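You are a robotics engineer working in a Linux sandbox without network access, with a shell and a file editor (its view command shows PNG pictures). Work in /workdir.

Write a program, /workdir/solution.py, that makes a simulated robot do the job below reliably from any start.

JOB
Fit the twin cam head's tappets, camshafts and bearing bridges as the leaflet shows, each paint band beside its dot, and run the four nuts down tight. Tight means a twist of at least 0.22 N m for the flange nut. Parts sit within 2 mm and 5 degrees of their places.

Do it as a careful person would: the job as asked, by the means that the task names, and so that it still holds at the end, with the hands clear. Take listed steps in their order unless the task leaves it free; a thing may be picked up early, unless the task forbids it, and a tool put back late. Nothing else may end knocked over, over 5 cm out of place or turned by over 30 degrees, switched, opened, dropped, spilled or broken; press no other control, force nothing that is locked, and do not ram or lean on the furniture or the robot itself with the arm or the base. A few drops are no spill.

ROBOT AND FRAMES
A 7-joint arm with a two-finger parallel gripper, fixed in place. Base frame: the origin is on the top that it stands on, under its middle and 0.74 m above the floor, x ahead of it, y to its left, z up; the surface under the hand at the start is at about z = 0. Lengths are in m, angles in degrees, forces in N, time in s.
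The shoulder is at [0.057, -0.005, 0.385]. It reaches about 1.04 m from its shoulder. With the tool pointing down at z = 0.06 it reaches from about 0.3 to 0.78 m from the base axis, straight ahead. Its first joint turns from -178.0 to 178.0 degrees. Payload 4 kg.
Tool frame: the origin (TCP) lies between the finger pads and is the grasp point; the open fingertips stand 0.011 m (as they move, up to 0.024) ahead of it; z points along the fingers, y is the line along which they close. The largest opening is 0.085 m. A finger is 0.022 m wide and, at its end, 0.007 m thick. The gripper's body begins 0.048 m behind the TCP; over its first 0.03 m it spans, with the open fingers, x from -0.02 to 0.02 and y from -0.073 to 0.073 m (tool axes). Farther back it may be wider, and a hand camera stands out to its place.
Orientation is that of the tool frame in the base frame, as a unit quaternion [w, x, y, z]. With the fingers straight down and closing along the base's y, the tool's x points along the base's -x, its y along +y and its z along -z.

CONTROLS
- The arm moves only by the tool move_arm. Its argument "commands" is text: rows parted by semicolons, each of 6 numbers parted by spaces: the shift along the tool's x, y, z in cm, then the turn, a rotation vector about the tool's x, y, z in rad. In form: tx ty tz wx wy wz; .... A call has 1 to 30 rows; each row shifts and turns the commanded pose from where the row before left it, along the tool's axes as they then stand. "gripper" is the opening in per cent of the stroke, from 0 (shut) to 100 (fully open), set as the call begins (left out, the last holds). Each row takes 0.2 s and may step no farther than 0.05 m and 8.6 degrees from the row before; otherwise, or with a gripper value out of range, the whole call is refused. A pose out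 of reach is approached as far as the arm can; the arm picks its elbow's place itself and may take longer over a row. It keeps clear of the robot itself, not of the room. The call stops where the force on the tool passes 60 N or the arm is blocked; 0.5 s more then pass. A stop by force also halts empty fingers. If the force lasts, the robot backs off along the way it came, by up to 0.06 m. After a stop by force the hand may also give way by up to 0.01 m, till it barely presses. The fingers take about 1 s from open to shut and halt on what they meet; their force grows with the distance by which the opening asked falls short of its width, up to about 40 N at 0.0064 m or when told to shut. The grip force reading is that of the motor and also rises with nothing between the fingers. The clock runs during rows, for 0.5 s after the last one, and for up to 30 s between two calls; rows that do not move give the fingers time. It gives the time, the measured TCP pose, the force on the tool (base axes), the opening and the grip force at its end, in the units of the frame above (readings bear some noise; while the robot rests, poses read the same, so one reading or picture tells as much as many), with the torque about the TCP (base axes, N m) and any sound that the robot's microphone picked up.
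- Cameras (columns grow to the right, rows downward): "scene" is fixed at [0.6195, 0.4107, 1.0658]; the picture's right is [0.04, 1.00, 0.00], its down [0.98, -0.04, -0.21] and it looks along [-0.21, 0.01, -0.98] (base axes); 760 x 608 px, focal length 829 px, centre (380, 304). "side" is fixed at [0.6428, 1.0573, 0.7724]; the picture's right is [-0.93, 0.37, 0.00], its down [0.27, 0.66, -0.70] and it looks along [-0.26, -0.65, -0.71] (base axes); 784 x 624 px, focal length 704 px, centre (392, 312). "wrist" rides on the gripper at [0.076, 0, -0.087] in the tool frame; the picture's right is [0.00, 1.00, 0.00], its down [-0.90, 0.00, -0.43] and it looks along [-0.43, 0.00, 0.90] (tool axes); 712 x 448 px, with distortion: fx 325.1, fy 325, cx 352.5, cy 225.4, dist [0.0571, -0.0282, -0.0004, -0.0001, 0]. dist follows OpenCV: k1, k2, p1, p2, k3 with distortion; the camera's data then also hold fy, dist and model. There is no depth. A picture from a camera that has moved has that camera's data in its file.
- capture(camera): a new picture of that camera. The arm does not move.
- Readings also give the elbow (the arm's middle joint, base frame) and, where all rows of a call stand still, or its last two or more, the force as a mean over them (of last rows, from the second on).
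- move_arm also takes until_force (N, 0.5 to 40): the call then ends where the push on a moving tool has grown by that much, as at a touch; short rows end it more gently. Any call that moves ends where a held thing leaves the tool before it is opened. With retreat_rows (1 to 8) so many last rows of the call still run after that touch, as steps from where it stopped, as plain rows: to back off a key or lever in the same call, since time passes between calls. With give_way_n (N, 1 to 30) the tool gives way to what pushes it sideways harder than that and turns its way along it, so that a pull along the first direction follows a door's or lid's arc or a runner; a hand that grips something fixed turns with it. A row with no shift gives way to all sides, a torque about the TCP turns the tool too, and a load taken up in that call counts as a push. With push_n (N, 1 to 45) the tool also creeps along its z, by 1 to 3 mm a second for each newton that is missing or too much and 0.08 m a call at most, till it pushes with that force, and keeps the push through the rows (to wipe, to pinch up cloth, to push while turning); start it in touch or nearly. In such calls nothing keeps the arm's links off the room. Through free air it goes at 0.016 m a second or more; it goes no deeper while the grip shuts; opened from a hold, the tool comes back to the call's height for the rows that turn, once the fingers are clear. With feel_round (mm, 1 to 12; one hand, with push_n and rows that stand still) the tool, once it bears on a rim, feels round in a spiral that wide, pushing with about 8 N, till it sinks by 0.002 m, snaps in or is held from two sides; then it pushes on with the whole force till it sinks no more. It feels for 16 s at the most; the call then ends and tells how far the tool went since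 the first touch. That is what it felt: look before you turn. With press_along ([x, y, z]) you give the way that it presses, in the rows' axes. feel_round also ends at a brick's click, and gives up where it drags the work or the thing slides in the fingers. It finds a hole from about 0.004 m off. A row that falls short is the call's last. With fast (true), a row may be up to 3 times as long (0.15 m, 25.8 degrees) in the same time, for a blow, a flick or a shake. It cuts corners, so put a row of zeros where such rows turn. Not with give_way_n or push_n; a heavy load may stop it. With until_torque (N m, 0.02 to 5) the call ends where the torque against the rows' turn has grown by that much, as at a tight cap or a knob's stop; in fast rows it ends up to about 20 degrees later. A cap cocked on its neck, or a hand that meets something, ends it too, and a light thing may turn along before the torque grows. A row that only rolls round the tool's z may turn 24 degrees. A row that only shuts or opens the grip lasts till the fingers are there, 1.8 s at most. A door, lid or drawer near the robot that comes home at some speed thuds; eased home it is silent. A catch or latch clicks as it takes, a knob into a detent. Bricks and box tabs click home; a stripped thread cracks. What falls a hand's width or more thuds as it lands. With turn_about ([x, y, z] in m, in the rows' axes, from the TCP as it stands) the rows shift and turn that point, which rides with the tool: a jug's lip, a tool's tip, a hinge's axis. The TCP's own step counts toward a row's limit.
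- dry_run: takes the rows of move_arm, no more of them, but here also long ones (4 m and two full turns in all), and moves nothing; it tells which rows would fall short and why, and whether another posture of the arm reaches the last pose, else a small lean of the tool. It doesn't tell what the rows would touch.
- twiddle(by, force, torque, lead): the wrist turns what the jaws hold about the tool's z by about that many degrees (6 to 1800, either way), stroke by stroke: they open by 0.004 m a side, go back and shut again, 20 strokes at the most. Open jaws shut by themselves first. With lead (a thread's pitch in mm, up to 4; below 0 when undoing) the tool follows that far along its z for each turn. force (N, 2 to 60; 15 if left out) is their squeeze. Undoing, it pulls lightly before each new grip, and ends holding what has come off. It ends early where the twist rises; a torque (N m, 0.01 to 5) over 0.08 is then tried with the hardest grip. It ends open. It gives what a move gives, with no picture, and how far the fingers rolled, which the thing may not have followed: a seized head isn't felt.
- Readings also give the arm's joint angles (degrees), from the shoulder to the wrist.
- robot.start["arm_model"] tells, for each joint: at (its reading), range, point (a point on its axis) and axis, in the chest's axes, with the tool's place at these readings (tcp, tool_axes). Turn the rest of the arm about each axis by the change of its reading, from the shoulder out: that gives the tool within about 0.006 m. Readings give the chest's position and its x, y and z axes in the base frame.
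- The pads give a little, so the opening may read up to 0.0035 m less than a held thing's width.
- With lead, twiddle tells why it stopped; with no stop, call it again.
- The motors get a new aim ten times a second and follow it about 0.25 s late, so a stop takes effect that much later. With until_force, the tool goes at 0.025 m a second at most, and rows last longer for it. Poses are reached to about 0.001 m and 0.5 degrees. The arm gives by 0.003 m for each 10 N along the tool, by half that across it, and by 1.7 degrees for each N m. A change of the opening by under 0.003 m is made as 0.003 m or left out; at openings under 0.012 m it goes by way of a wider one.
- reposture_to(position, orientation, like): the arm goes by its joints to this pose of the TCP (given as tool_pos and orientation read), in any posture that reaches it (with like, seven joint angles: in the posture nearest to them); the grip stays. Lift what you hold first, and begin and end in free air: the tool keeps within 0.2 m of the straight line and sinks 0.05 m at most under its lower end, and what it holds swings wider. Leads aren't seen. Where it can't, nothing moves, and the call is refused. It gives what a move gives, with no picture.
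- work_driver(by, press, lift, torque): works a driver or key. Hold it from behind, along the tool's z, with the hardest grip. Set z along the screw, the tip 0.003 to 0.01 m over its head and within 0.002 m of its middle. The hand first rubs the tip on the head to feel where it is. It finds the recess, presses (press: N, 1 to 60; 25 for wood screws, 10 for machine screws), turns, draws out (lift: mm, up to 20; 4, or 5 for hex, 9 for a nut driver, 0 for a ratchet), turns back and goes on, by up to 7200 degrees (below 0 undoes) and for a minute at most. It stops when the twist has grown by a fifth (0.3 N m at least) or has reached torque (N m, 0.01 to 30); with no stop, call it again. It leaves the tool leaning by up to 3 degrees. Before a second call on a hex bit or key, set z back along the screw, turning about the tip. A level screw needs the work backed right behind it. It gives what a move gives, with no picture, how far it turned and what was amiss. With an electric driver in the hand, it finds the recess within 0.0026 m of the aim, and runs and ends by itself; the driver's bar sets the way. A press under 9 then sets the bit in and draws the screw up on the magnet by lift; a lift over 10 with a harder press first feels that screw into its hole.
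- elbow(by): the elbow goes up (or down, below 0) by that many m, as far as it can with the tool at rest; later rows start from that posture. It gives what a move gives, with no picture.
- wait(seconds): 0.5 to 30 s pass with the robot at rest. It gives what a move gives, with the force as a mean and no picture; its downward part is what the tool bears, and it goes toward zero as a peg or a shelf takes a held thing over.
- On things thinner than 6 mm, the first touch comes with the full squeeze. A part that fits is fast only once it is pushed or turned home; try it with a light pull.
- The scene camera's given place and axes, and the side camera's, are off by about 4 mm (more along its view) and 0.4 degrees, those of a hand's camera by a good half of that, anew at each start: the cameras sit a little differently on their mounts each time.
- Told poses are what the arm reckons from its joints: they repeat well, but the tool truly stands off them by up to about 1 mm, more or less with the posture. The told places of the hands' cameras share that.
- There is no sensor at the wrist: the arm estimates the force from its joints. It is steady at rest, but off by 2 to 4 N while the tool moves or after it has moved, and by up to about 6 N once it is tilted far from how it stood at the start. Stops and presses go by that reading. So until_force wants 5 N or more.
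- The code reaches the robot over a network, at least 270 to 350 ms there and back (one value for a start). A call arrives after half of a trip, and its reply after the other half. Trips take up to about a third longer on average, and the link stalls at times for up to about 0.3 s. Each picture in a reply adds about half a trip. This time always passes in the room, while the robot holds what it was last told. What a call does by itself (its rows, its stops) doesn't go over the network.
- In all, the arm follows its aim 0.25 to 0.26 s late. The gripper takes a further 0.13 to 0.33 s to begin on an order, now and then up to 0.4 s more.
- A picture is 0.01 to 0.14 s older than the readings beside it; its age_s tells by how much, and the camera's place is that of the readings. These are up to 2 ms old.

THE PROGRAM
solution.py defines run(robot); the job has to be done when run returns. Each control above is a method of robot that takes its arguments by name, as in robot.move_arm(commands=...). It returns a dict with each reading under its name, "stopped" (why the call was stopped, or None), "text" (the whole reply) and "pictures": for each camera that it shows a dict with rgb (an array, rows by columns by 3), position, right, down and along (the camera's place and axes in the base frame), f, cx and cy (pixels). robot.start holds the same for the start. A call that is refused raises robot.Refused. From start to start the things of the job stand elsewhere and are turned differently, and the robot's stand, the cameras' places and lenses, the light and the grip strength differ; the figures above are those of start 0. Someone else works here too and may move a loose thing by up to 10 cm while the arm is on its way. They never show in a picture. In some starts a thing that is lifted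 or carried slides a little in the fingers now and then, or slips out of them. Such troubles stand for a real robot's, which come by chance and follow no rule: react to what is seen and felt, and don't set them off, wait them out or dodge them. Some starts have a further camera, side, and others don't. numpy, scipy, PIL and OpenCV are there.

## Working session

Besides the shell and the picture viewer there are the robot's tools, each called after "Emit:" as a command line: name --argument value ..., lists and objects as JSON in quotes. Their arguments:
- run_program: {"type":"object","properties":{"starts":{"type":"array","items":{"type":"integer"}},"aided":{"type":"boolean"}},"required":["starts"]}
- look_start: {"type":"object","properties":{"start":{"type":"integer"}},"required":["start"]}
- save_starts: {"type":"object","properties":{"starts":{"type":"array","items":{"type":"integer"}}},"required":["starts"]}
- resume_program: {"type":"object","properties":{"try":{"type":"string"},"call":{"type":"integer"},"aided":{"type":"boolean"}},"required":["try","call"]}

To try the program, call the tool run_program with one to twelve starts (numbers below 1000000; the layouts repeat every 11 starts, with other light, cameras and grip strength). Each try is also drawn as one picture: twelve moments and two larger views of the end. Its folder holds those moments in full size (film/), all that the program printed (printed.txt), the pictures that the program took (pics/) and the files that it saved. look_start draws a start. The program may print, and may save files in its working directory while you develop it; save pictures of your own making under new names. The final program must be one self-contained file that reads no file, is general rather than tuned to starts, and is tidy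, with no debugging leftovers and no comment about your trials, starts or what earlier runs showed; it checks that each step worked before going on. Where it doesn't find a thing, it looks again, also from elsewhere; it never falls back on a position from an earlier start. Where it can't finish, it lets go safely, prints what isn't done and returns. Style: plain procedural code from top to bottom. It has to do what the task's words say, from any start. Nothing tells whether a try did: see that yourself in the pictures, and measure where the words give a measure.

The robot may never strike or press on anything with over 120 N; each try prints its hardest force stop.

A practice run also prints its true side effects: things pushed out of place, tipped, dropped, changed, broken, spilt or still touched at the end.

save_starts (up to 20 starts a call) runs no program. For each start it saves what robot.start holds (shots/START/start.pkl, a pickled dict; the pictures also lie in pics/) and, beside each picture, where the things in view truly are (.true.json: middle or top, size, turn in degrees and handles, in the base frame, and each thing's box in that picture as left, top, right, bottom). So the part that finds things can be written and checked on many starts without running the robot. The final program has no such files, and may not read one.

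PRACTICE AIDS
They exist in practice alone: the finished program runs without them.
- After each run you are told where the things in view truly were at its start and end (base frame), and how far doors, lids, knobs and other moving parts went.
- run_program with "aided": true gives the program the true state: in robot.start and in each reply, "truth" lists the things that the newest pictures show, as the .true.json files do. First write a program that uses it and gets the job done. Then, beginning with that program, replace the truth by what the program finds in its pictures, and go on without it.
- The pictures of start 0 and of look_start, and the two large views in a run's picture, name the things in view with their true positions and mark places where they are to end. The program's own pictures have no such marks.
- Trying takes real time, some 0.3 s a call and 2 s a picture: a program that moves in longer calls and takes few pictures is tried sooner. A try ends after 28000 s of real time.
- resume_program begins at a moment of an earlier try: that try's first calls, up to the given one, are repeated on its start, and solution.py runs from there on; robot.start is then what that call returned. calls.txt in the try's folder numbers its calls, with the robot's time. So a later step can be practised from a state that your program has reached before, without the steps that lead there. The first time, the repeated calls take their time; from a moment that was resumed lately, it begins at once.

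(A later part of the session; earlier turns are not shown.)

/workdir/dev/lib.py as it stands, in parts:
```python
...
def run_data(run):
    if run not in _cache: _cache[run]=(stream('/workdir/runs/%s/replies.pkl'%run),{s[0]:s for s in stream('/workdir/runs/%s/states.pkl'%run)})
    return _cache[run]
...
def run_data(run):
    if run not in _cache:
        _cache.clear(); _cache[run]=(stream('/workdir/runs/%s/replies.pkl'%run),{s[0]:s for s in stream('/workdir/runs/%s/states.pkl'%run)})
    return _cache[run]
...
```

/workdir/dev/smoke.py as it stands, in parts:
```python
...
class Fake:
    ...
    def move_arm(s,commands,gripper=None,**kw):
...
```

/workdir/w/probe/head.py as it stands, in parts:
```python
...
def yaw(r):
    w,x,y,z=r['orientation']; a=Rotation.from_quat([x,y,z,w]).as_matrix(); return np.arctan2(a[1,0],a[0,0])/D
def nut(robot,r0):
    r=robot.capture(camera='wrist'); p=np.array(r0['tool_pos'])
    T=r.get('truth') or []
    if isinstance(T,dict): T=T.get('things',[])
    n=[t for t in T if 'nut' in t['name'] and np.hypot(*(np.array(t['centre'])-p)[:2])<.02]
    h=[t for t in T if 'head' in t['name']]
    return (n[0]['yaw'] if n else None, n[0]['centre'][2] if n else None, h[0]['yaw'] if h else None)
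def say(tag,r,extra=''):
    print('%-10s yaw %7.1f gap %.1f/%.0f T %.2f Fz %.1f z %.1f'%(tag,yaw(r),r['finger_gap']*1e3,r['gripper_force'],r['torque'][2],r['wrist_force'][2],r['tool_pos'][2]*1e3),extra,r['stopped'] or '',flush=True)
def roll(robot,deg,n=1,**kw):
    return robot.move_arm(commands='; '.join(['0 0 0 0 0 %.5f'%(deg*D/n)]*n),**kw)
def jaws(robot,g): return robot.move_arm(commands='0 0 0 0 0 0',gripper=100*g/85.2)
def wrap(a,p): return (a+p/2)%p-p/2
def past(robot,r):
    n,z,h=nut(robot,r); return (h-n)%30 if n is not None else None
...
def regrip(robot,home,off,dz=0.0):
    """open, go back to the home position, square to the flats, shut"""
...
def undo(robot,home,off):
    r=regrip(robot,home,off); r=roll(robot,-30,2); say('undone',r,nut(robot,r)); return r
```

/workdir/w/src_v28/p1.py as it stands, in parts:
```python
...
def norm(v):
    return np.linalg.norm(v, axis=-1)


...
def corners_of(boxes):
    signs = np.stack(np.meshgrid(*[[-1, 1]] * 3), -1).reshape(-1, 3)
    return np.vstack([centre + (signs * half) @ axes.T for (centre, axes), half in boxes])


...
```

Emit:
resume_program --try "037_start73" --call 425 --aided true

```text
start 73: the program ran to its end; ended at 971 s after 139 calls; force stops 0; side effects: none; picture: runs/043_start73/film.png
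truly, at the start (base frame, m): twin cam head middle [0.259, 0.321, 0.058], turned -107.0 degrees; inlet tappet middle [0.674, 0.251, 0.017], turned 170.0 degrees; inlet tappet middle [0.625, 0.26, 0.017], turned 170.0 degrees; inlet tappet middle [0.575, 0.268, 0.017], turned 170.0 degrees; inlet tappet middle [0.526, 0.277, 0.017], turned 170.0 degrees; inlet camshaft middle [-0.023, 0.271, 0.032], turned -177.0 degrees; exhaust tappet middle [0.683, 0.305, 0.017], turned 170.0 degrees; exhaust tappet middle [0.634, 0.314, 0.017], turned 170.0 degrees; exhaust tappet middle [0.585, 0.322, 0.017], turned 170.0 degrees; exhaust tappet middle [0.536, 0.331, 0.017], turned 170.0 degrees; exhaust camshaft middle [-0.026, 0.327, 0.032], turned -177.0 degrees; bearing bridge middle [0.017, 0.37, 0.014], turned 93.0 degrees; bearing bridge middle [0.015, 0.404, 0.014], turned 93.0 degrees; flange nut middle [0.693, 0.359, 0.015], turned 170.0 degrees; flange nut middle [0.643, 0.368, 0.015], turned 170.0 degrees; flange nut middle [0.594, 0.377, 0.015], turned 170.0 degrees
truly, at the end (base frame, m): twin cam head middle [0.258, 0.322, 0.058], turned -107.0 degrees; inlet tappet middle [0.263, 0.242, 0.058], turned -179.0 degrees; inlet tappet middle [0.275, 0.281, 0.058], turned -164.0 degrees; inlet tappet middle [0.295, 0.347, 0.058], turned -119.0 degrees; inlet tappet middle [0.307, 0.386, 0.058], turned -120.0 degrees; inlet camshaft middle [0.283, 0.307, 0.086], turned -107.0 degrees; exhaust tappet middle [0.209, 0.258, 0.058], turned -119.0 degrees; exhaust tappet middle [0.221, 0.298, 0.058], turned -164.0 degrees; exhaust tappet middle [0.242, 0.363, 0.058], turned -164.0 degrees; exhaust tappet middle [0.254, 0.402, 0.058], turned -164.0 degrees; exhaust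 camshaft middle [0.23, 0.324, 0.086], turned -107.0 degrees; bearing bridge middle [0.289, 0.421, 0.095], turned 73.0 degrees; bearing bridge middle [0.228, 0.224, 0.095], turned 73.0 degrees; flange nut middle [0.691, 0.359, 0.015], turned 170.0 degrees; flange nut middle [0.642, 0.367, 0.015], turned 170.0 degrees; flange nut middle [0.334, 0.406, 0.108], turned -179.0 degrees
start      yaw  -174.2 gap 12.8/27 T -0.09 Fz 1.0 z 131.1 (-144.0, 0.108, -107.0) 
slow       yaw   142.6 gap 14.1/26 T 0.12 Fz 0.6 z 130.8 11.0 
again      yaw  -159.5 gap 14.1/27 T 0.13 Fz 1.0 z 130.9 11.0 
again      yaw  -156.6 gap 14.1/27 T 0.07 Fz 2.4 z 131.2 12.0 
again      yaw  -160.8 gap 14.1/27 T 0.20 Fz 1.2 z 131.0 13.0 
undone     yaw  -120.1 gap 13.1/26 T -0.14 Fz 1.5 z 130.9 (-150.0, 0.108, -107.0) 
24/row     yaw   108.3 gap 14.4/27 T -0.23 Fz 0.9 z 130.5 10.0 
again 24   yaw  -170.4 gap 14.7/27 T 0.03 Fz 0.4 z 131.0 10.0 
again 24   yaw  -171.1 gap 14.7/26 T -0.03 Fz 0.4 z 130.4 11.0 
undone     yaw  -118.3 gap 12.8/27 T -0.11 Fz 0.5 z 130.9 (-148.0, 0.108, -107.0) 
row 1 steps farther than a row can; nothing moved
undone     yaw  -148.1 gap 12.8/27 T -0.17 Fz 1.2 z 131.8 (-118.0, 0.108, -107.0) 
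twiddle    yaw   121.8 gap 20.8/0 T -0.11 Fz 0.6 z 130.5 10.0 
fingers rolled: 90.0 ; strokes: 2
undone     yaw  -117.5 gap 12.8/27 T -0.02 Fz 0.1 z 131.0 (-147.0, 0.108, -107.0) 
slow       yaw   143.5 gap 14.1/27 T 0.13 Fz -0.3 z 129.8 11.0 
flange     yaw  -148.1 gap 13.1/27 T -0.07 Fz -0.7 z 130.2  
flange     yaw  -167.8 gap 14.7/27 T -0.01 Fz -0.1 z 130.2 11.0 
flange     yaw  -148.4 gap 12.8/27 T 0.14 Fz 0.0 z 129.2  
flange     yaw  -168.1 gap 14.7/27 T 0.06 Fz 2.6 z 129.1 11.0 
flange     yaw  -149.1 gap 13.1/27 T -0.19 Fz 0.0 z 129.1  
flange     yaw  -169.0 gap 14.7/27 T -0.10 Fz 2.9 z 128.9 12.0
```

```bash
cd /workdir && cat runs/043_start73/printed.txt
```

```text
start      yaw  -174.2 gap 12.8/27 T -0.09 Fz 1.0 z 131.1 (-144.0, 0.108, -107.0) 
slow       yaw   142.6 gap 14.1/26 T 0.12 Fz 0.6 z 130.8 11.0 
again      yaw  -159.5 gap 14.1/27 T 0.13 Fz 1.0 z 130.9 11.0 
again      yaw  -156.6 gap 14.1/27 T 0.07 Fz 2.4 z 131.2 12.0 
again      yaw  -160.8 gap 14.1/27 T 0.20 Fz 1.2 z 131.0 13.0 
undone     yaw  -120.1 gap 13.1/26 T -0.14 Fz 1.5 z 130.9 (-150.0, 0.108, -107.0) 
24/row     yaw   108.3 gap 14.4/27 T -0.23 Fz 0.9 z 130.5 10.0 
again 24   yaw  -170.4 gap 14.7/27 T 0.03 Fz 0.4 z 131.0 10.0 
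again 24   yaw  -171.1 gap 14.7/26 T -0.03 Fz 0.4 z 130.4 11.0 
undone     yaw  -118.3 gap 12.8/27 T -0.11 Fz 0.5 z 130.9 (-148.0, 0.108, -107.0) 
row 1 steps farther than a row can; nothing moved
undone     yaw  -148.1 gap 12.8/27 T -0.17 Fz 1.2 z 131.8 (-118.0, 0.108, -107.0) 
twiddle    yaw   121.8 gap 20.8/0 T -0.11 Fz 0.6 z 130.5 10.0 
fingers rolled: 90.0 ; strokes: 2
undone     yaw  -117.5 gap 12.8/27 T -0.02 Fz 0.1 z 131.0 (-147.0, 0.108, -107.0) 
slow       yaw   143.5 gap 14.1/27 T 0.13 Fz -0.3 z 129.8 11.0 
flange     yaw  -148.1 gap 13.1/27 T -0.07 Fz -0.7 z 130.2  
flange     yaw  -167.8 gap 14.7/27 T -0.01 Fz -0.1 z 130.2 11.0 
flange     yaw  -148.4 gap 12.8/27 T 0.14 Fz 0.0 z 129.2  
flange     yaw  -168.1 gap 14.7/27 T 0.06 Fz 2.6 z 129.1 11.0 
flange     yaw  -149.1 gap 13.1/27 T -0.19 Fz 0.0 z 129.1  
flange     yaw  -169.0 gap 14.7/27 T -0.10 Fz 2.9 z 128.9 12.0 
```

```bash
cd /workdir && cat w/probe/head.py - > solution.py <<'E'
def run(robot):
    r=robot.start; n=nut(robot,r); say('start',r,n); off=wrap(yaw(r)-n[0],60)
    home=(np.array(r['tool_pos']),yaw(r))
    def done(tag,r):
        say(tag,r,past(robot,r))
    def slow():
        for k in range(20):
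            r=roll(robot,4)
            if r['finger_gap']>.0139: break
        return r
    def rows(n,deg): return ['0 0 0 0 0 %.5f'%(deg*D)]*n
    done('slow',slow())
    for push in (25,35,45):
        regrip(robot,home,off)
        r=robot.move_arm(commands=';'.join(rows(8,0)),push_n=push); done('push %d'%push,r)
        r=robot.move_arm(commands=';'.join(rows(8,1.5)),push_n=push); done('turn 12',r)
        r=robot.move_arm(commands=';'.join(rows(8,1.5)),push_n=push); done('turn 24',r)
        r=robot.move_arm(commands=';'.join(rows(6,0)),push_n=3); say('ease',r)
        undo(robot,home,off); regrip(robot,home,off); done('slow',slow())
    for mis in (-6,-10,-14,-10):
        r=regrip(robot,home,off+mis); done('snap %d'%mis,r)
    jaws(robot,21)
E
```

```text
(no output)
```

Emit:
resume_program --try "037_start73" --call 425 --aided true

```text
start 73: the program ran to its end; ended at 977 s after 142 calls; force stops 0; side effects: none; picture: runs/044_start73/film.png
truly, at the start (base frame, m): twin cam head middle [0.259, 0.321, 0.058], turned -107.0 degrees; inlet tappet middle [0.674, 0.251, 0.017], turned 170.0 degrees; inlet tappet middle [0.625, 0.26, 0.017], turned 170.0 degrees; inlet tappet middle [0.575, 0.268, 0.017], turned 170.0 degrees; inlet tappet middle [0.526, 0.277, 0.017], turned 170.0 degrees; inlet camshaft middle [-0.023, 0.271, 0.032], turned -177.0 degrees; exhaust tappet middle [0.683, 0.305, 0.017], turned 170.0 degrees; exhaust tappet middle [0.634, 0.314, 0.017], turned 170.0 degrees; exhaust tappet middle [0.585, 0.322, 0.017], turned 170.0 degrees; exhaust tappet middle [0.536, 0.331, 0.017], turned 170.0 degrees; exhaust camshaft middle [-0.026, 0.327, 0.032], turned -177.0 degrees; bearing bridge middle [0.017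, 0.37, 0.014], turned 93.0 degrees; bearing bridge middle [0.015, 0.404, 0.014], turned 93.0 degrees; flange nut middle [0.693, 0.359, 0.015], turned 170.0 degrees; flange nut middle [0.643, 0.368, 0.015], turned 170.0 degrees; flange nut middle [0.594, 0.377, 0.015], turned 170.0 degrees
truly, at the end (base frame, m): twin cam head middle [0.257, 0.324, 0.058], turned -108.0 degrees; inlet tappet middle [0.261, 0.243, 0.058], turned -179.0 degrees; inlet tappet middle [0.273, 0.282, 0.058], turned -164.0 degrees; inlet tappet middle [0.294, 0.348, 0.058], turned -119.0 degrees; inlet tappet middle [0.306, 0.387, 0.058], turned -120.0 degrees; inlet camshaft middle [0.282, 0.309, 0.086], turned -108.0 degrees; exhaust tappet middle [0.207, 0.26, 0.058], turned -120.0 degrees; exhaust tappet middle [0.22, 0.299, 0.058], turned -164.0 degrees; exhaust tappet middle [0.241, 0.365, 0.058], turned -164.0 degrees; exhaust tappet middle [0.253, 0.404, 0.058], turned -165.0 degrees; exhaust camshaft middle [0.228, 0.326, 0.086], turned -108.0 degrees; bearing bridge middle [0.288, 0.422, 0.095], turned 72.0 degrees; bearing bridge middle [0.226, 0.226, 0.095], turned 72.0 degrees; flange nut middle [0.691, 0.359, 0.015], turned 170.0 degrees; flange nut middle [0.642, 0.367, 0.015], turned 170.0 degrees; flange nut middle [0.333, 0.408, 0.108], turned -178.0 degrees
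start      yaw  -174.2 gap 12.8/27 T -0.09 Fz 1.0 z 131.1 (-144.0, 0.108, -107.0) 
slow       yaw   142.6 gap 14.1/26 T 0.12 Fz 0.6 z 130.9 11.0 
push 25    yaw  -148.0 gap 12.8/26 T 0.03 Fz 25.4 z 128.9 11.0 
turn 12    yaw  -159.9 gap 14.1/27 T 0.00 Fz 22.8 z 128.4 11.0 
turn 24    yaw  -171.7 gap 14.7/26 T -0.03 Fz 25.6 z 128.2 12.0 
ease       yaw  -172.1 gap 14.7/27 T 0.02 Fz 2.7 z 128.3  
undone     yaw  -118.9 gap 13.1/27 T -0.15 Fz 0.0 z 129.3 (-149.0, 0.108, -107.0) 
slow       yaw   141.2 gap 14.1/26 T 0.11 Fz 0.0 z 130.3 11.0 
push 35    yaw  -148.0 gap 12.8/26 T -0.02 Fz 36.5 z 128.6 11.0 
turn 12    yaw  -159.7 gap 14.4/27 T 0.11 Fz 33.6 z 128.0 11.0 
turn 24    yaw  -171.7 gap 14.7/27 T 0.02 Fz 31.0 z 128.1 12.0 
ease       yaw  -172.1 gap 14.7/26 T -0.05 Fz 4.1 z 128.4  
undone     yaw  -119.1 gap 13.1/26 T -0.08 Fz -0.1 z 130.0 (-149.0, 0.108, -107.0) 
slow       yaw   145.0 gap 14.1/27 T 0.12 Fz 1.8 z 130.7 11.0 
push 45    yaw  -148.1 gap 13.1/27 T -0.11 Fz 47.7 z 128.5 11.0 
turn 12    yaw  -159.5 gap 14.4/27 T 0.19 Fz 42.3 z 128.0 11.0 
turn 24    yaw  -172.1 gap 15.2/27 T 0.05 Fz 43.4 z 128.1 11.0 
ease       yaw  -172.4 gap 14.7/27 T -0.16 Fz 0.7 z 128.4  
undone     yaw  -117.7 gap 12.8/27 T -0.20 Fz 1.5 z 130.0 (-148.0, 0.108, -108.0) 
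slow       yaw   142.1 gap 14.1/27 T 0.22 Fz -0.5 z 131.2 10.0 
snap -6    yaw  -154.0 gap 13.6/27 T 0.08 Fz -0.1 z 131.4 10.0 
snap -10   yaw  -158.0 gap 14.1/27 T -0.11 Fz -0.2 z 131.2 10.0 
snap -14   yaw  -161.9 gap 14.4/27 T -0.18 Fz 0.9 z 131.2 10.0 
snap -10   yaw  -158.0 gap 14.1/26 T -0.04 Fz -0.4 z 130.8 10.0
```

```bash
cd /workdir && cat runs/044_start73/printed.txt; grep -n "driver" src/*.py
```

```text
start      yaw  -174.2 gap 12.8/27 T -0.09 Fz 1.0 z 131.1 (-144.0, 0.108, -107.0) 
slow       yaw   142.6 gap 14.1/26 T 0.12 Fz 0.6 z 130.9 11.0 
push 25    yaw  -148.0 gap 12.8/26 T 0.03 Fz 25.4 z 128.9 11.0 
turn 12    yaw  -159.9 gap 14.1/27 T 0.00 Fz 22.8 z 128.4 11.0 
turn 24    yaw  -171.7 gap 14.7/26 T -0.03 Fz 25.6 z 128.2 12.0 
ease       yaw  -172.1 gap 14.7/27 T 0.02 Fz 2.7 z 128.3  
undone     yaw  -118.9 gap 13.1/27 T -0.15 Fz 0.0 z 129.3 (-149.0, 0.108, -107.0) 
slow       yaw   141.2 gap 14.1/26 T 0.11 Fz 0.0 z 130.3 11.0 
push 35    yaw  -148.0 gap 12.8/26 T -0.02 Fz 36.5 z 128.6 11.0 
turn 12    yaw  -159.7 gap 14.4/27 T 0.11 Fz 33.6 z 128.0 11.0 
turn 24    yaw  -171.7 gap 14.7/27 T 0.02 Fz 31.0 z 128.1 12.0 
ease       yaw  -172.1 gap 14.7/26 T -0.05 Fz 4.1 z 128.4  
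undone     yaw  -119.1 gap 13.1/26 T -0.08 Fz -0.1 z 130.0 (-149.0, 0.108, -107.0) 
slow       yaw   145.0 gap 14.1/27 T 0.12 Fz 1.8 z 130.7 11.0 
push 45    yaw  -148.1 gap 13.1/27 T -0.11 Fz 47.7 z 128.5 11.0 
turn 12    yaw  -159.5 gap 14.4/27 T 0.19 Fz 42.3 z 128.0 11.0 
turn 24    yaw  -172.1 gap 15.2/27 T 0.05 Fz 43.4 z 128.1 11.0 
ease       yaw  -172.4 gap 14.7/27 T -0.16 Fz 0.7 z 128.4  
undone     yaw  -117.7 gap 12.8/27 T -0.20 Fz 1.5 z 130.0 (-148.0, 0.108, -108.0) 
slow       yaw   142.1 gap 14.1/27 T 0.22 Fz -0.5 z 131.2 10.0 
snap -6    yaw  -154.0 gap 13.6/27 T 0.08 Fz -0.1 z 131.4 10.0 
snap -10   yaw  -158.0 gap 14.1/27 T -0.11 Fz -0.2 z 131.2 10.0 
snap -14   yaw  -161.9 gap 14.4/27 T -0.18 Fz 0.9 z 131.2 10.0 
snap -10   yaw  -158.0 gap 14.1/26 T -0.04 Fz -0.4 z 130.8 10.0 
src/p2.py:541:def driver_in(cam, centre, half):
src/p2.py:542:    """Boxes around the red handle of the nut driver, which stands tall among the parts."""
src/p3.py:111:    """Take and return the pictures of a tour, and note the driver and the upright parts that are still wanted."""
src/p3.py:112:    cams, found, driver = [], [], []
src/p3.py:119:        driver = driver or driver_in(cam, spot, 0.22)
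src/p3.py:120:    world.loose, world.driver = [], driver or world.driver
src/p3.py:137:    return [part for thing in world.loose for part in part_boxes(thing.kind, thing.pose)] + world.driver
src/p3.py:864:    world.loose, world.homes, world.driver, world.easel = [], {}, [], np.zeros((0, 3))
```

```bash
cd /workdir && cat w/probe/head.py - > solution.py <<'E'
def run(robot):
    r=robot.start; n=nut(robot,r); say('start',r,n); off=wrap(yaw(r)-n[0],60)
    home=(np.array(r['tool_pos']),yaw(r))
    def done(tag,r):
        say(tag,r,(past(robot,r),round(r['clock'])))
    def slow():
        for k in range(20):
            r=roll(robot,4)
            if r['finger_gap']>.0139: break
        return r
    done('slow',slow())
    for k in range(6):
        regrip(robot,home,off); roll(robot,3); done('crawl',roll(robot,9,30))
    regrip(robot,home,off); roll(robot,8,2)
    for k in range(2): done('dwell',robot.wait(seconds=10))
    regrip(robot,home,off); done('back',roll(robot,-12,12))
    jaws(robot,21)
E
sed -n 541,566p src/p2.py
```

```text
def driver_in(cam, centre, half):
    """Boxes around the red handle of the nut driver, which stands tall among the parts."""
    flat, places = plan_view(cam, vec(*centre[:2], 0.1), half, 0.002)
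    mask = (tinge(flat, 'red') > 0.2).astype(np.uint8)
    boxes = []
    for patch in cv2.findContours(mask, cv2.RETR_EXTERNAL, cv2.CHAIN_APPROX_SIMPLE)[0]:
        (column, row), sides, angle = cv2.minAreaRect(patch)
        if 0.045 < max(sides) * 0.002 < 0.12 and min(sides) * 0.002 > 0.008:
            pose = places[0, 0] + 0.002 * vec(column, row, 0), spin((angle + 90 * (sides[1] > sides[0])) * DEG)
            boxes += [box(pose, (-0.05, 0.05), (-0.011, 0.011), (-0.015, 0.01)),
                      box(pose, (-0.013, 0.013), (-0.013, 0.013), (-0.1, -0.065))]
    return boxes


HUES = {'inlet tappet': ('grey', -0.11), 'exhaust tappet': ('black', 0.36), 'inlet camshaft': ('blue', 0.14),
        'exhaust camshaft': ('red', 0.14), 'bridge': ('grey', -0.11), 'nut': ('brass', 0.06)}


def likeness(kind, rgb):
    """From -1 to 1, how much the colours are those of the part."""
    name, least = HUES[kind]
    return np.tanh((tinge(rgb, name) - least) / 0.04)


def core_of(kind):
    """Points inside a part, which have its colour from wherever they are seen."""
```

Emit:
resume_program --try "037_start73" --call 425 --aided true

```text
start 73: the program ran to its end; ended at 949 s after 79 calls; force stops 0; side effects: none; picture: runs/045_start73/film.png
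truly, at the start (base frame, m): twin cam head middle [0.259, 0.321, 0.058], turned -107.0 degrees; inlet tappet middle [0.674, 0.251, 0.017], turned 170.0 degrees; inlet tappet middle [0.625, 0.26, 0.017], turned 170.0 degrees; inlet tappet middle [0.575, 0.268, 0.017], turned 170.0 degrees; inlet tappet middle [0.526, 0.277, 0.017], turned 170.0 degrees; inlet camshaft middle [-0.023, 0.271, 0.032], turned -177.0 degrees; exhaust tappet middle [0.683, 0.305, 0.017], turned 170.0 degrees; exhaust tappet middle [0.634, 0.314, 0.017], turned 170.0 degrees; exhaust tappet middle [0.585, 0.322, 0.017], turned 170.0 degrees; exhaust tappet middle [0.536, 0.331, 0.017], turned 170.0 degrees; exhaust camshaft middle [-0.026, 0.327, 0.032], turned -177.0 degrees; bearing bridge middle [0.017, 0.37, 0.014], turned 93.0 degrees; bearing bridge middle [0.015, 0.404, 0.014], turned 93.0 degrees; flange nut middle [0.693, 0.359, 0.015], turned 170.0 degrees; flange nut middle [0.643, 0.368, 0.015], turned 170.0 degrees; flange nut middle [0.594, 0.377, 0.015], turned 170.0 degrees
truly, at the end (base frame, m): twin cam head middle [0.258, 0.322, 0.058], turned -107.0 degrees; inlet tappet middle [0.263, 0.242, 0.058], turned -179.0 degrees; inlet tappet middle [0.275, 0.281, 0.058], turned -164.0 degrees; inlet tappet middle [0.295, 0.347, 0.058], turned -119.0 degrees; inlet tappet middle [0.307, 0.386, 0.058], turned -120.0 degrees; inlet camshaft middle [0.283, 0.307, 0.086], turned -107.0 degrees; exhaust tappet middle [0.209, 0.258, 0.058], turned -119.0 degrees; exhaust tappet middle [0.221, 0.297, 0.058], turned -164.0 degrees; exhaust tappet middle [0.242, 0.363, 0.058], turned -164.0 degrees; exhaust tappet middle [0.254, 0.402, 0.058], turned -164.0 degrees; exhaust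 camshaft middle [0.23, 0.324, 0.086], turned -107.0 degrees; bearing bridge middle [0.289, 0.421, 0.095], turned 73.0 degrees; bearing bridge middle [0.228, 0.224, 0.095], turned 73.0 degrees; flange nut middle [0.691, 0.359, 0.015], turned 170.0 degrees; flange nut middle [0.642, 0.367, 0.015], turned 170.0 degrees; flange nut middle [0.334, 0.406, 0.108], turned 174.0 degrees
start      yaw  -174.2 gap 12.8/27 T -0.09 Fz 1.0 z 131.1 (-144.0, 0.108, -107.0) 
slow       yaw   142.6 gap 14.1/26 T 0.12 Fz 0.6 z 130.9 (11.0, 821) 
crawl      yaw  -159.9 gap 14.1/27 T -0.02 Fz 0.8 z 130.9 (13.0, 836) 
crawl      yaw  -161.9 gap 14.1/26 T 0.13 Fz 1.1 z 131.2 (14.0, 850) 
crawl      yaw  -163.8 gap 14.1/27 T 0.17 Fz 0.4 z 131.3 (16.0, 864) 
crawl      yaw  -164.7 gap 14.1/27 T 0.13 Fz 0.6 z 131.1 (17.0, 878) 
crawl      yaw  -165.5 gap 14.1/26 T 0.22 Fz 0.5 z 131.6 (19.0, 893) 
crawl      yaw  -167.6 gap 14.1/27 T 0.09 Fz 1.7 z 130.7 (20.0, 907) 
dwell      yaw  -164.9 gap 14.1/26 T -0.05 Fz 0.9 z 131.7 (20.0, 926) 
dwell      yaw  -164.9 gap 14.1/26 T -0.03 Fz 0.7 z 131.7 (20.0, 937) 
back       yaw  -145.4 gap 14.1/27 T -0.31 Fz -0.5 z 131.1 (20.0, 947)
```

```bash
cd /workdir; cat > w/t90.py <<'E'
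exec(open('/workdir/dev/lib.py').read())
for s in range(99,110):
    run='039_start%d'%(s if s>99 else 99)
    if s==99: run='037_start77'
    R,S=run_data(run); n=max(S); w=S[n][1]
    b=w['driver']; 
    c=corners_of(b) if b else None
    print(run,'head',w['head'][0][:2],'driver',None if c is None else (c.mean(0),np.ptp(c,axis=0),'r from shoulder %.3f'%norm((c.mean(0)-SHOULDER)[:2])),len(b))
E
python3 w/t90.py
```

```text
037_start77 head [0.4114 0.3681] driver (array([0.42  , 0.76  , 0.0575]), array([0.026, 0.1  , 0.11 ]), 'r from shoulder 0.841') 2
039_start100 head [0.3906 0.4156] driver (array([0.4379, 0.7464, 0.0575]), array([0.0302, 0.1015, 0.11  ]), 'r from shoulder 0.837') 2
039_start101 head [0.3462 0.3149] driver (array([-0.0252,  0.3886,  0.0575]), array([0.1021, 0.0353, 0.11  ]), 'r from shoulder 0.398') 2
039_start102 head [0.3652 0.3316] driver (array([0.424 , 0.7136, 0.0575]), array([0.0269, 0.1007, 0.11  ]), 'r from shoulder 0.801') 2
039_start103 head [0.3361 0.3282] driver (array([-0.0822,  0.3803,  0.0575]), array([0.1022, 0.0369, 0.11  ]), 'r from shoulder 0.406') 2
039_start104 head [0.3679 0.2907] driver (array([0.4218, 0.739 , 0.0575]), array([0.035, 0.102, 0.11 ]), 'r from shoulder 0.823') 2
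039_start105 head [0.3562 0.4177] driver (array([-0.0213,  0.4539,  0.0575]), array([0.1024, 0.0456, 0.11  ]), 'r from shoulder 0.461') 2
039_start106 head [0.2577 0.3227] driver (array([-0.108 ,  0.3814,  0.0575]), array([0.1009, 0.0271, 0.11  ]), 'r from shoulder 0.417') 2
039_start107 head [0.2474 0.325 ] driver (array([-0.0822,  0.3697,  0.0575]), array([0.1016, 0.031 , 0.11  ]), 'r from shoulder 0.396') 2
039_start108 head [ 0.4742 -0.0044] driver (array([0.2121, 0.3181, 0.0575]), array([0.0901, 0.082 , 0.11  ]), 'r from shoulder 0.353') 2
039_start109 head [0.3208 0.4053] driver (array([-0.0701,  0.4192,  0.0575]), array([0.1024, 0.0412, 0.11  ]), 'r from shoulder 0.439') 2
```

```bash
cd /workdir; ls; grep -n "def " src/p3.py; cat dev/ed.py; cat dev/build.py
```

```text
dev
pics
runs
shots
solution.py
src
start0
w
5:def viewpoint(target, distance, roll, sight=15 * DEG):
15:def easy_roll():
19:def look_at(target, distance, roll=None):
24:def head_spots():
37:def find_head():
49:def track_head(cam, share=0.6):
63:def learn_camera():
81:def find_trays():
92:def tour_of(stops):
99:def plan_tour():
106:def wanted(kind):
110:def survey(tour):
128:def loose(kind):
132:def forget(thing):
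136:def loose_boxes():
142:def map_table(cams):
155:def plausible(spot):
164:def suspects(kind, cams, near):
186:def close_views(kind, spot):
207:def stances_of(kind):
218:def at_rest(kind, pose):
234:def inspect(kind, spot, expected=None):
253:def turns_up(kind, cams, known, near):
264:def find_part(kind, near):
280:def opening(kind):
284:def grips_of(thing, place):
306:def turns_of(pose, count):
310:def workable(tool):
316:def room_at(tool, gap, points):
320:def reachable(tool):
330:def balks_at(tool):
335:def clutter_round(thing, rims=True):
343:def plan_for(thing, place):
375:def clasps_of(thing):
400:def may_lean(ups):
406:def turning_grips(thing):
435:def free_spots(near):
443:def on_bare_table(points):
448:def can_go_on(kind, pose, points):
457:def rests_for(kind, option, points):
472:def plan_aside(thing):
492:def holding():
496:def grasp(kind, pose, tool, widths, spare=0.003):
508:def pick(thing, plan):
527:def let_go():
533:def set_down(tool):
543:def set_aside(thing):
562:def measure_held(cam):
577:def tool_for(put):
581:def insert(plan):
609:def height_over(kind, place):
620:def press(kind, place):
634:def seated(kind, place):
645:def find_nut(guess):
654:def find_nut_again(place, height):
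664:def grip_on(nut):
671:def on_flats():
675:def jaws_spread():
680:def stroke():
688:def bear_down():
694:def nudge_back(home):
701:def run_down(place):
742:def leaflet():
757:def step_at(thing):
769:def next_part(kind):
775:def secure(step, height):
785:def deliver(thing, plan):
805:def fit_part(kind):
838:def do_job():
852:def begin(robot):
870:def run(robot):
import re
def sub(f,a,b,n=1):
    p=open('/workdir/src/%s.py'%f).read(); assert p.count(a)>=1,(f,a); assert n is None or p.count(a)==n,(p.count(a),a)
    open('/workdir/src/%s.py'%f,'w').write(p.replace(a,b))
def setdef(f,name,text):
    """replace a top-level def (text may hold several, or be empty)"""
    p=open('/workdir/src/%s.py'%f).read(); a=re.search(r'^def %s\('%name,p,re.M).start(); m=re.compile(r'\n\n\n(?=\S)').search(p,a)
    rest=p[m.end():] if m else ''
    t=text.strip('\n'); p=p[:a]+(t+('\n\n\n' if rest else '\n') if t else '')+rest
    open('/workdir/src/%s.py'%f,'w').write(p.rstrip('\n')+'\n')
import sys,re
src=''.join(open('/workdir/src/%s.py'%f).read() for f in ('p1','p2','p3'))
def dev_source(extra=''):
    names=set(re.findall(r'^def (\w+)',src,re.M))
    enter=[n for n in 'learn_camera find_head survey find_part fit_part pick insert run_down suspects inspect set_aside set_down seated press find_nut_again secure'.split() if n in names]
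    exit_=[n for n in 'fit parts_in plan_for head_in calibrate height_over find_nut lower_to feel_in lying_at right_way_round at_rest plan_aside hollowness step_at'.split() if n in names]
    return src+'\nTRACE_ENTER=%r\nTRACE_EXIT=%r\n'%(enter,exit_)+open('/workdir/dev/tail.py').read()+extra
if __name__=='__main__':
    if sys.argv[1:]==['final']: out=src
    else: out=dev_source(''.join('\n'+open(f).read() for f in sys.argv[1:]))
    compile(out,'solution','exec'); open('/workdir/solution.py','w').write(out); print(len(out.split('\n')),'lines')
```

```bash
cd /workdir; sed -n 485,880p src/p3.py; grep -n "FIRM_GRIP\|NUT_\|^[A-Z_]* = " src/p1.py src/p2.py | head -100
```

```text
                if reachable(compose(rest, option.grip)):
                    return SimpleNamespace(**vars(option), rest=rest, gap=option.width + play)
    return None


# ---------------------------------------------------------------- picking and placing

def holding():
    return world.held is not None and arm.gap > world.width - 0.005


def grasp(kind, pose, tool, widths, spare=0.003):
    """Lower the open jaws over a part, to within spare, and shut them. Tells whether they hold something this wide."""
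    gap = arm.gap
    if lower_to(tool) < spare:
        set_jaws(0)
        if widths[0] - 0.0025 < arm.gap < widths[1] + 0.0025:
            world.kind, world.width, world.held = kind, arm.gap, compose(inverse(arm.pose), pose)
            return True
        set_jaws(gap)
    return False


def pick(thing, plan):
    """Take an upright thing as planned. Tells whether it is in the hand."""
    kind, pose, cams = thing.kind, plan.take, []
    free = freedom(x=0.005, y=0.005, z=0.0005, yaw=0.05 * (PARTS[kind].shape != 'tappet'))
    if not travel(aloft(compose(pose, plan.grip))):
        return False
    for height in (0.028 + PARTS[kind].bite, 0.0):
        cams.append(snapshot())
        seen = fit(kind, pose, cams, free, (0.006, 0.003, 0.002, 0.0012), spin(heading(pose[1][:, 0])))
        if convincing(seen, cams[-1]) and norm(seen.shift[:3]) < 0.008:
            pose = at_height(seen.pose, pose[0][2]) if abs(seen.shift[2]) < 0.002 else seen.pose
        elif not thing.stray:
            return False
        if height and move(backed(compose(pose, plan.grip), height)):
            return False
    depth = plan.grip[0] @ plan.grip[1][:, 2] + tip_length(PARTS[kind].width)
    return grasp(kind, pose, compose(pose, plan.grip), [PARTS[kind].width] * 2, max(0.003, depth - 0.007))


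def let_go():
    set_jaws(world.width + RELEASE)
    world.held = None
    move(backed(arm.aim, 0.04))


def set_down(tool):
    """Carry what is held to this pose of the tool and let go where it touches. Tells whether it was carried there."""
    if not travel(aloft(tool)) or not holding():
        return False
    hover_over(tool)
    lower_to(raised(tool, -0.004), 6)
    let_go()
    return True


def set_aside(thing):
    """Move a part that cannot be fitted as it lies. Returns the pose in which it was left, or None."""
    plan = plan_aside(thing)
    if not plan:
        world.balked.append(thing.pose)
        return None
    set_jaws(plan.gap)
    if travel(aloft(plan.tool)):
        hover_over(plan.tool)
        if grasp(thing.kind, plan.pose, plan.tool, (NUT_HEIGHT, plan.width)):
            if set_down(compose(plan.rest, inverse(world.held))):
                return compose(plan.rest, (0 * UP, turned([0, -plan.miss, 0])))
            if not holding():
                return None
            set_down(plan.tool)
    world.balked.append(plan.tool)
    return None


def measure_held(cam):
    """Update where the part sits in the fingers: a little to one side, or lower down if it has slid."""
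    pose = compose(cam.tool, world.held)
    along, across = pose[1][:, 0], cam.tool[1][:, 1]
    frame = np.c_[along, across, np.cross(along, across)]
    slides = np.array([backed(cam.tool, -by)[0] for by in np.arange(0, 0.016, 0.0005)]) - cam.tool[0]
    slid, least = ranked(world.kind, [pose], [cam], slides)[0].pose, 0.7
    for guess, free in ((pose, freedom(x=0.002, y=0.0003, z=0.0005, pitch=0.005)), (slid, freedom(y=0.0003, z=0.002))):
        seen = fit(world.kind, guess, [cam], free, (0.002, 0.0015, 0.0012), frame)
        if seen.count > 14 and seen.share > least and abs(seen.shift[0]) < 0.0013:
            world.held = compose(inverse(cam.tool), seen.pose)
            return
        least = min(least, max(seen.share + 0.2, 0.55))


def tool_for(put):
    return compose(compose(world.head, put), inverse(world.held))


def insert(plan):
    """Lower the held part into its place on the head. Tells whether it went far enough to be let go."""
    part = PARTS[world.kind]
    for _ in range(3):
        if not travel(aloft(tool_for(plan.put))) or not holding():
            return False
        cam = snapshot()
        measure_held(cam)
        if not track_head(cam):
            if find_head():
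                continue
            return False
        if move(raised(tool_for(plan.put), part.entry + 0.016)) or not holding():
            return False
        if not track_head(snapshot(), 0.5):
            continue
        goal = at_height(tool_for(plan.put), compose(plan.put, plan.grip)[0][2] + part.short)
        lower_to(raised(tool_for(plan.put), part.entry + 0.005), 8)
        for push in (lambda: lower_to(goal, 8), lambda: lower_to(raised(goal, -0.003), 18),
                     lambda: measure_held(snapshot()), feel_in):
            if not holding():
                return False
            push()
            if arm.pose[0][2] < max(tool_for(plan.put)[0][2], goal[0][2]) + part.slack:
                return True
    return False


def height_over(kind, place):
    """How far a part stands above its place on the head, or None if it does not show there."""
    cam = snapshot()
    world.fitted.append((kind, place))
    track_head(cam)
    world.fitted.pop()
    free = freedom(x=0.0003, y=0.0003, z=0.005)
    seen = fit(kind, compose(world.head, place), [cam], free, (0.006, 0.003, 0.002, 0.0012))
    return seen.shift[2] if seen.count > 15 and seen.share > 0.55 else None


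def press(kind, place):
    """Press on a part's place with the shut fingers. Returns how far above that place they meet something."""
    position, axes = compose(world.head, place)
    position = position + UP * (tip_length(0) + PARTS[kind].width / 2 * (PARTS[kind].shape == 'camshaft'))
    tool = min(turns_of((position, attitude(heading(axes[:, 0]))), 2), key=lambda tool: abs(roll_of(tool)))
    set_jaws(0)
    if not travel(aloft(tool)):
        return None
    hover_over(tool)
    over = lower_to(raised(tool, -0.008), 16) - 0.008
    move(raised(arm.aim, 0.04))
    return over


def seated(kind, place):
    """Whether the part is seen at its place, or else felt or seen there once it has been pressed down."""
    for measure in (height_over, press, height_over):
        over = measure(kind, place)
        if over is not None and -0.003 < over < 0.0016:
            return True
    return False


# ---------------------------------------------------------------- the nuts

def find_nut(guess):
    """Where the nut stands on its stud and how its flats are turned, or None."""
    cam = snapshot()
    turns = [spun(guess, yaw * DEG) for yaw in range(0, 60, 6)]
    guess = ranked('nut', turns, [cam], grid_of((0.009, 0.009, 0), (0.0005, 0.0005, 1)))[0].pose
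    seen = fit('nut', guess, [cam], freedom(x=0.002, y=0.002, yaw=0.2), (0.0015, 0.0012, 0.001))
    return seen.pose if seen.count > 20 and seen.share > 0.6 and looks_like('nut', seen.pose, cam) else None


def find_nut_again(place, height):
    """Find the head anew, which may have been dragged along, and look for the nut on its stud."""
    if not find_head():
        return None
    tool = grip_on(at_height(compose(world.head, place), height))
    travel(aloft(tool))
    move(raised(tool, 0.012))
    return find_nut(at_height(compose(world.head, place), height))


def grip_on(nut):
    """The tool's pose on two flats of the nut, with the wrist wound back for a stroke."""
    yaw = yaw_and_lean(arm.aim[1])[0] + ROLL - wrist_roll()
    yaw -= (yaw - heading(nut[1][:, 0])) % (60 * DEG)
    return nut[0] + UP * (tip_length(PARTS['nut'].width) - PARTS['nut'].bite), attitude(yaw)


def on_flats():
    return abs(arm.gap - 0.0129) < 0.0009


def jaws_spread():
    """Whether the nut has resisted till its corners spread the jaws, which takes a twist of more than TIGHT."""
    return not on_flats() and arm.gap > PARTS['nut'].width


def stroke():
    """Turn the gripped nut as far as the wrist goes, and on by small steps once it resists."""
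    if roll_by(-ROLL - wrist_roll(), -0.001, until_torque=TIGHT):
        for _ in range(10):
            if not on_flats() or wrist_roll() < -ROLL - 10 * DEG or roll_by(-4 * DEG, 0):
                break


def bear_down():
    """A short turn with the fingertips pressed on the flange, whose friction adds to the twist that the flats take."""
    if not follow([arm.aim] * 6 + [spun(arm.aim, 3 * k * DEG) for k in range(1, 7)], push_n=25):
        follow([arm.aim] * 6, push_n=3)


def nudge_back(home):
    """The strokes drag the loose head along a little: bring the gripped nut back towards this place of the tool."""
    drift = (arm.pose[0] - home) * [1, 1, 0]
    if norm(drift) > 0.003 and on_flats():
        move((arm.aim[0] - unit(drift) * min(norm(drift), 0.008), arm.aim[1]), step=0.003)


def run_down(place):
    """Turn the nut down its stud, stroke by stroke, and tighten it. Tells whether it is tight; None if it is not there.

    A weak grip is spread by little more than the twist that is asked for, and so bears down for one more turn.
    """
    nut, deeper, snug, tight = compose(world.head, place), 0.0, False, False
    if not (world.berth and alike(world.berth, world.head, 0.02, 10 * DEG)):
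        world.berth = world.head
    set_jaws(opening('nut'))
    travel(aloft(grip_on(nut)))
    for _ in range(22):
        roll_by(roll_of(grip_on(nut)) - wrist_roll(), 0.005)
        nut = find_nut(nut) or find_nut_again(place, nut[0][2])
        if nut is None:
            return None
        move(raised(grip_on(nut), -deeper))
        set_jaws(0)
        if on_flats():
            before, start, home = wrist_roll(), arm.pose[0], arm.pose[0] + compose(world.berth, place)[0] - nut[0]
            enough = snug or arm.reply['gripper_force'] > FIRM_GRIP
            if snug:
                bear_down()
            else:
                stroke()
            snug = jaws_spread()
            tight = snug and enough
            nudge_back(home)
            angle = wrist_roll() - before
            nut = nut[0] + (arm.pose[0] - start) * [1, 1, 0], nut[1]
            nut = spun(at_height(nut, max(nut[0][2] + PITCH * angle / (2 * np.pi), NUT_TOP)), angle)
        if not snug and not on_flats():
            deeper += 0.0008 if arm.gap < PARTS['nut'].width else -0.0008
        set_jaws(opening('nut'))
        if tight:
            break
    move(raised(arm.aim, 0.035))
    return tight or snug


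# ---------------------------------------------------------------- the job

def leaflet():
    """The leaflet's steps: each part and its place on the head."""
    sides = ('inlet', CAM_LINE), ('exhaust', -CAM_LINE)
    for side, y in sides:
        for x in BORES:
            yield side + ' tappet', (vec(x, y, TAPPET_TOP), EYE)
    for side, y in sides:
        yield side + ' camshaft', (vec(0, y, SADDLE), EYE)
    for x in (-PEDESTAL, PEDESTAL):
        yield 'bridge', (vec(x, 0, BRIDGE_TOP), spin(90 * DEG))
    for x in (-PEDESTAL, PEDESTAL):
        for y in (-STUD_LINE, STUD_LINE):
            yield 'nut', (vec(x, y, STUD_TOP - LEAD_IN + NUT_HEIGHT), EYE)


def step_at(thing):
    """The step whose place the part is already in, though perhaps not all the way down, or None."""
    part = PARTS[thing.kind]
    period, tilt = vec(*{'bridge': (180, 8), 'camshaft': (360, 4.5)}.get(part.shape, (1, 8))) * DEG
    for step in world.todo:
        offset, axes = compose(inverse(compose(world.head, step[1])), thing.pose)
        if (step[0] == thing.kind and norm(offset[:2]) < 0.003 and abs(wrap(heading(axes[:, 0]), period)) < 5 * DEG
                and tilt_of(axes) < tilt and (-0.01 if part.shape == 'nut' else -0.004) < offset[2] < part.entry):
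            return step
    return None


def next_part(kind):
    """The loose part of this kind that has given least trouble: a stray first, else the nearest to the head."""
    return min(loose(kind), key=lambda thing: (sum(norm(tool[0] - thing.pose[0]) < 0.035 for tool in world.balked) // 2,
                                               not thing.stray, norm(thing.pose[0] - world.head[0])))


def secure(step, height):
    """See that a part is seated at its place, or run a nut down from this height, and tick the step off if so."""
    kind, place = step
    firm = run_down(at_height(place, height)) if kind == 'nut' else seated(kind, place) or None
    if firm is not None:
        world.fitted.append((kind, at_height(place, NUT_TOP) if kind == 'nut' else place))
        world.todo = [other for other in world.todo if other is not step]
        world.untightened += [step] * (not firm)


def deliver(thing, plan):
    """Fit the held part, or take it back if it will not go in. Returns its pose if it was left at its place.

    A camshaft that has once been out of hand may have rolled, and is not ticked off before it has been inspected.
    """
    tool, step = arm.pose, world.todo[0]
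    inserted = insert(plan)
    if inserted:
        let_go()
    elif holding():
        world.balked.append(tool)
        set_down(tool)
    world.held, rest = None, compose(world.head, plan.put)
    if norm((arm.pose[0] - rest[0])[:2]) > 0.03:
        return None
    if PARTS[thing.kind].shape != 'camshaft' or inserted and not thing.stray:
        secure(step, step[1][0][2])
    return rest


def fit_part(kind):
    """Fetch a part of this kind and fit it at the next place. Tells whether that worked."""
    count = wanted(kind)
    if not loose(kind):
        find_part(kind, world.trays[PARTS[kind].tray])
    for _ in range(14):
        if not loose(kind):
            break
        thing = next_part(kind)
        forget(thing)
        if step_at(thing):
            secure(step_at(thing), thing.pose[0][2])
        if wanted(kind) < count:
            return True
        if abs(arm.gap - opening(kind)) > 0.002:
            set_jaws(opening(kind))
        world.refused, near, rest = [], middle_of(kind, thing.pose), None
        plan = plan_for(thing, world.todo[0][1])
        if plan and pick(thing, plan):
            rest, near = deliver(thing, plan), arm.pose[0]
        elif plan:
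            world.balked.append(compose(plan.take, plan.grip))
        elif world.places is not None:
            rest = set_aside(thing)
            near = middle_of(kind, rest) if rest else arm.pose[0] if world.held else near
        world.held = None
        if wanted(kind) < count:
            return True
        if not (rest and inspect(kind, middle_of(kind, rest), rest)):
            find_part(kind, near * [1, 1, 0])
    return False


def do_job():
    if not learn_camera():
        return
    find_trays()
    plan_tour()
    shape = None
    while world.todo:
        kind = world.todo[0][0]
        if PARTS[kind].shape != shape:
            shape, world.before = PARTS[kind].shape, survey(world.tour)
        if not fit_part(kind):
            return


def begin(robot):
    """Take the first readings, and start with nothing known of the table."""
    arm.robot, arm.bias = robot, np.zeros(3)
    take_reading(robot.start)
    camera = told_pose(robot.start['pictures']['wrist'])
    arm.camera = CAMERA, arm.pose[1].T @ camera[1]
    arm.bias = arm.pose[0] - compose(camera, inverse(arm.camera))[0]
    take_reading(robot.start)
    reset_aim()
    world.todo, world.fitted, world.untightened = list(leaflet()), [], []
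    world.mount, world.balance = ORIGIN, np.ones(3, np.float32)
    world.head, world.berth, world.front, world.trays, world.pans = None, None, None, {}, []
    world.loose, world.homes, world.driver, world.easel = [], {}, [], np.zeros((0, 3))
    world.tour, world.before, world.places, world.room = [], [], None, None
    world.balked, world.refused = [], []
    world.kind, world.width, world.held = None, 0.0, None


def run(robot):
    begin(robot)
    try:
        do_job()
    except robot.Refused as refusal:
        print('The robot refused a call: %s' % refusal)
    if holding():
        lower_to(at_height(arm.aim, 0.02))
        let_go()
    move(at_height(arm.aim, 0.25))
    for kind, place in world.untightened + world.todo:
src/p1.py:19:DEG = np.pi / 180
src/p1.py:20:UP = np.array([0.0, 0.0, 1.0])
src/p1.py:21:EYE = np.eye(3)
src/p1.py:22:ORIGIN = np.zeros(3), EYE
src/p1.py:25:SHOULDER = np.array([0.06, 0.0, 0.385])
src/p1.py:26:WRIST_TO_TCP = 0.3095
src/p1.py:27:WRIST_REACH = (0.255, 0.722)
src/p1.py:28:CAMERA = np.array([0.0756, 0.0, -0.0859])
src/p1.py:29:STROKE = 0.0852
src/p1.py:30:ROLL = 170 * DEG
src/p1.py:31:RELEASE = 0.0045
src/p1.py:32:TRAVEL = 0.17
src/p1.py:33:TALLEST = 0.13
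src/p1.py:36:FACE = 0.062
src/p1.py:37:BORES = (-0.075, -0.0342, 0.0342, 0.075)
src/p1.py:38:CAM_LINE = 0.028
src/p1.py:39:SADDLE = 0.086
src/p1.py:40:PEDESTAL = 0.1025
src/p1.py:41:STUD_LINE = 0.0473
src/p1.py:42:STUD_TOP = 0.115
src/p1.py:43:TAPPET_TOP = 0.070
src/p1.py:44:BRIDGE_TOP = 0.104
src/p1.py:45:NUT_HEIGHT = 0.008
src/p1.py:46:NUT_TOP = BRIDGE_TOP + NUT_HEIGHT
src/p1.py:47:LEAD_IN = 0.003
src/p1.py:48:PITCH = 0.00125
src/p1.py:49:TIGHT = 0.22
src/p1.py:50:FIRM_GRIP = 33
src/p1.py:58:PARTS = {
src/p1.py:64:    'nut': Part('nut', 'blue', 0.013, NUT_HEIGHT, 0.019, 0.0052, 0.008, 0.003, 0.0, 0.0009),
src/p1.py:66:FLANGE = 0.0174
src/p1.py:67:TRAY_FLOOR = 0.005
src/p1.py:68:TRAY_RIM = 0.013
src/p1.py:69:CELL = 0.005
src/p1.py:72:PAD_SPOTS = [(along / 1000, depth / 1000) for along in (0, -2.5, 2.5, -5, 5) for depth in (2.2, 3.5, 6, 10, 15)]
src/p1.py:236:        return [box(pose, (-0.008, 0.008), (-0.008, 0.008), (-NUT_HEIGHT, 0))]
src/p2.py:91:LESS = {'blue': vec(0.75, 0.1, -0.65), 'red': vec(-0.7, 0.55, 0.45)}
src/p2.py:217:    flange = [rim(view, -0.0068 * UP, 0.0087, UP), rim(view, -NUT_HEIGHT * UP, 0.0087, -UP),
src/p2.py:218:              rim(view, -NUT_HEIGHT * UP, 0.0042, -UP, 0)]
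src/p2.py:332:FLAT = freedom(x=0.01, y=0.01, yaw=0.1)
src/p2.py:555:HUES = {'inlet tappet': ('grey', -0.11), 'exhaust tappet': ('black', 0.36), 'inlet camshaft': ('blue', 0.14),
```

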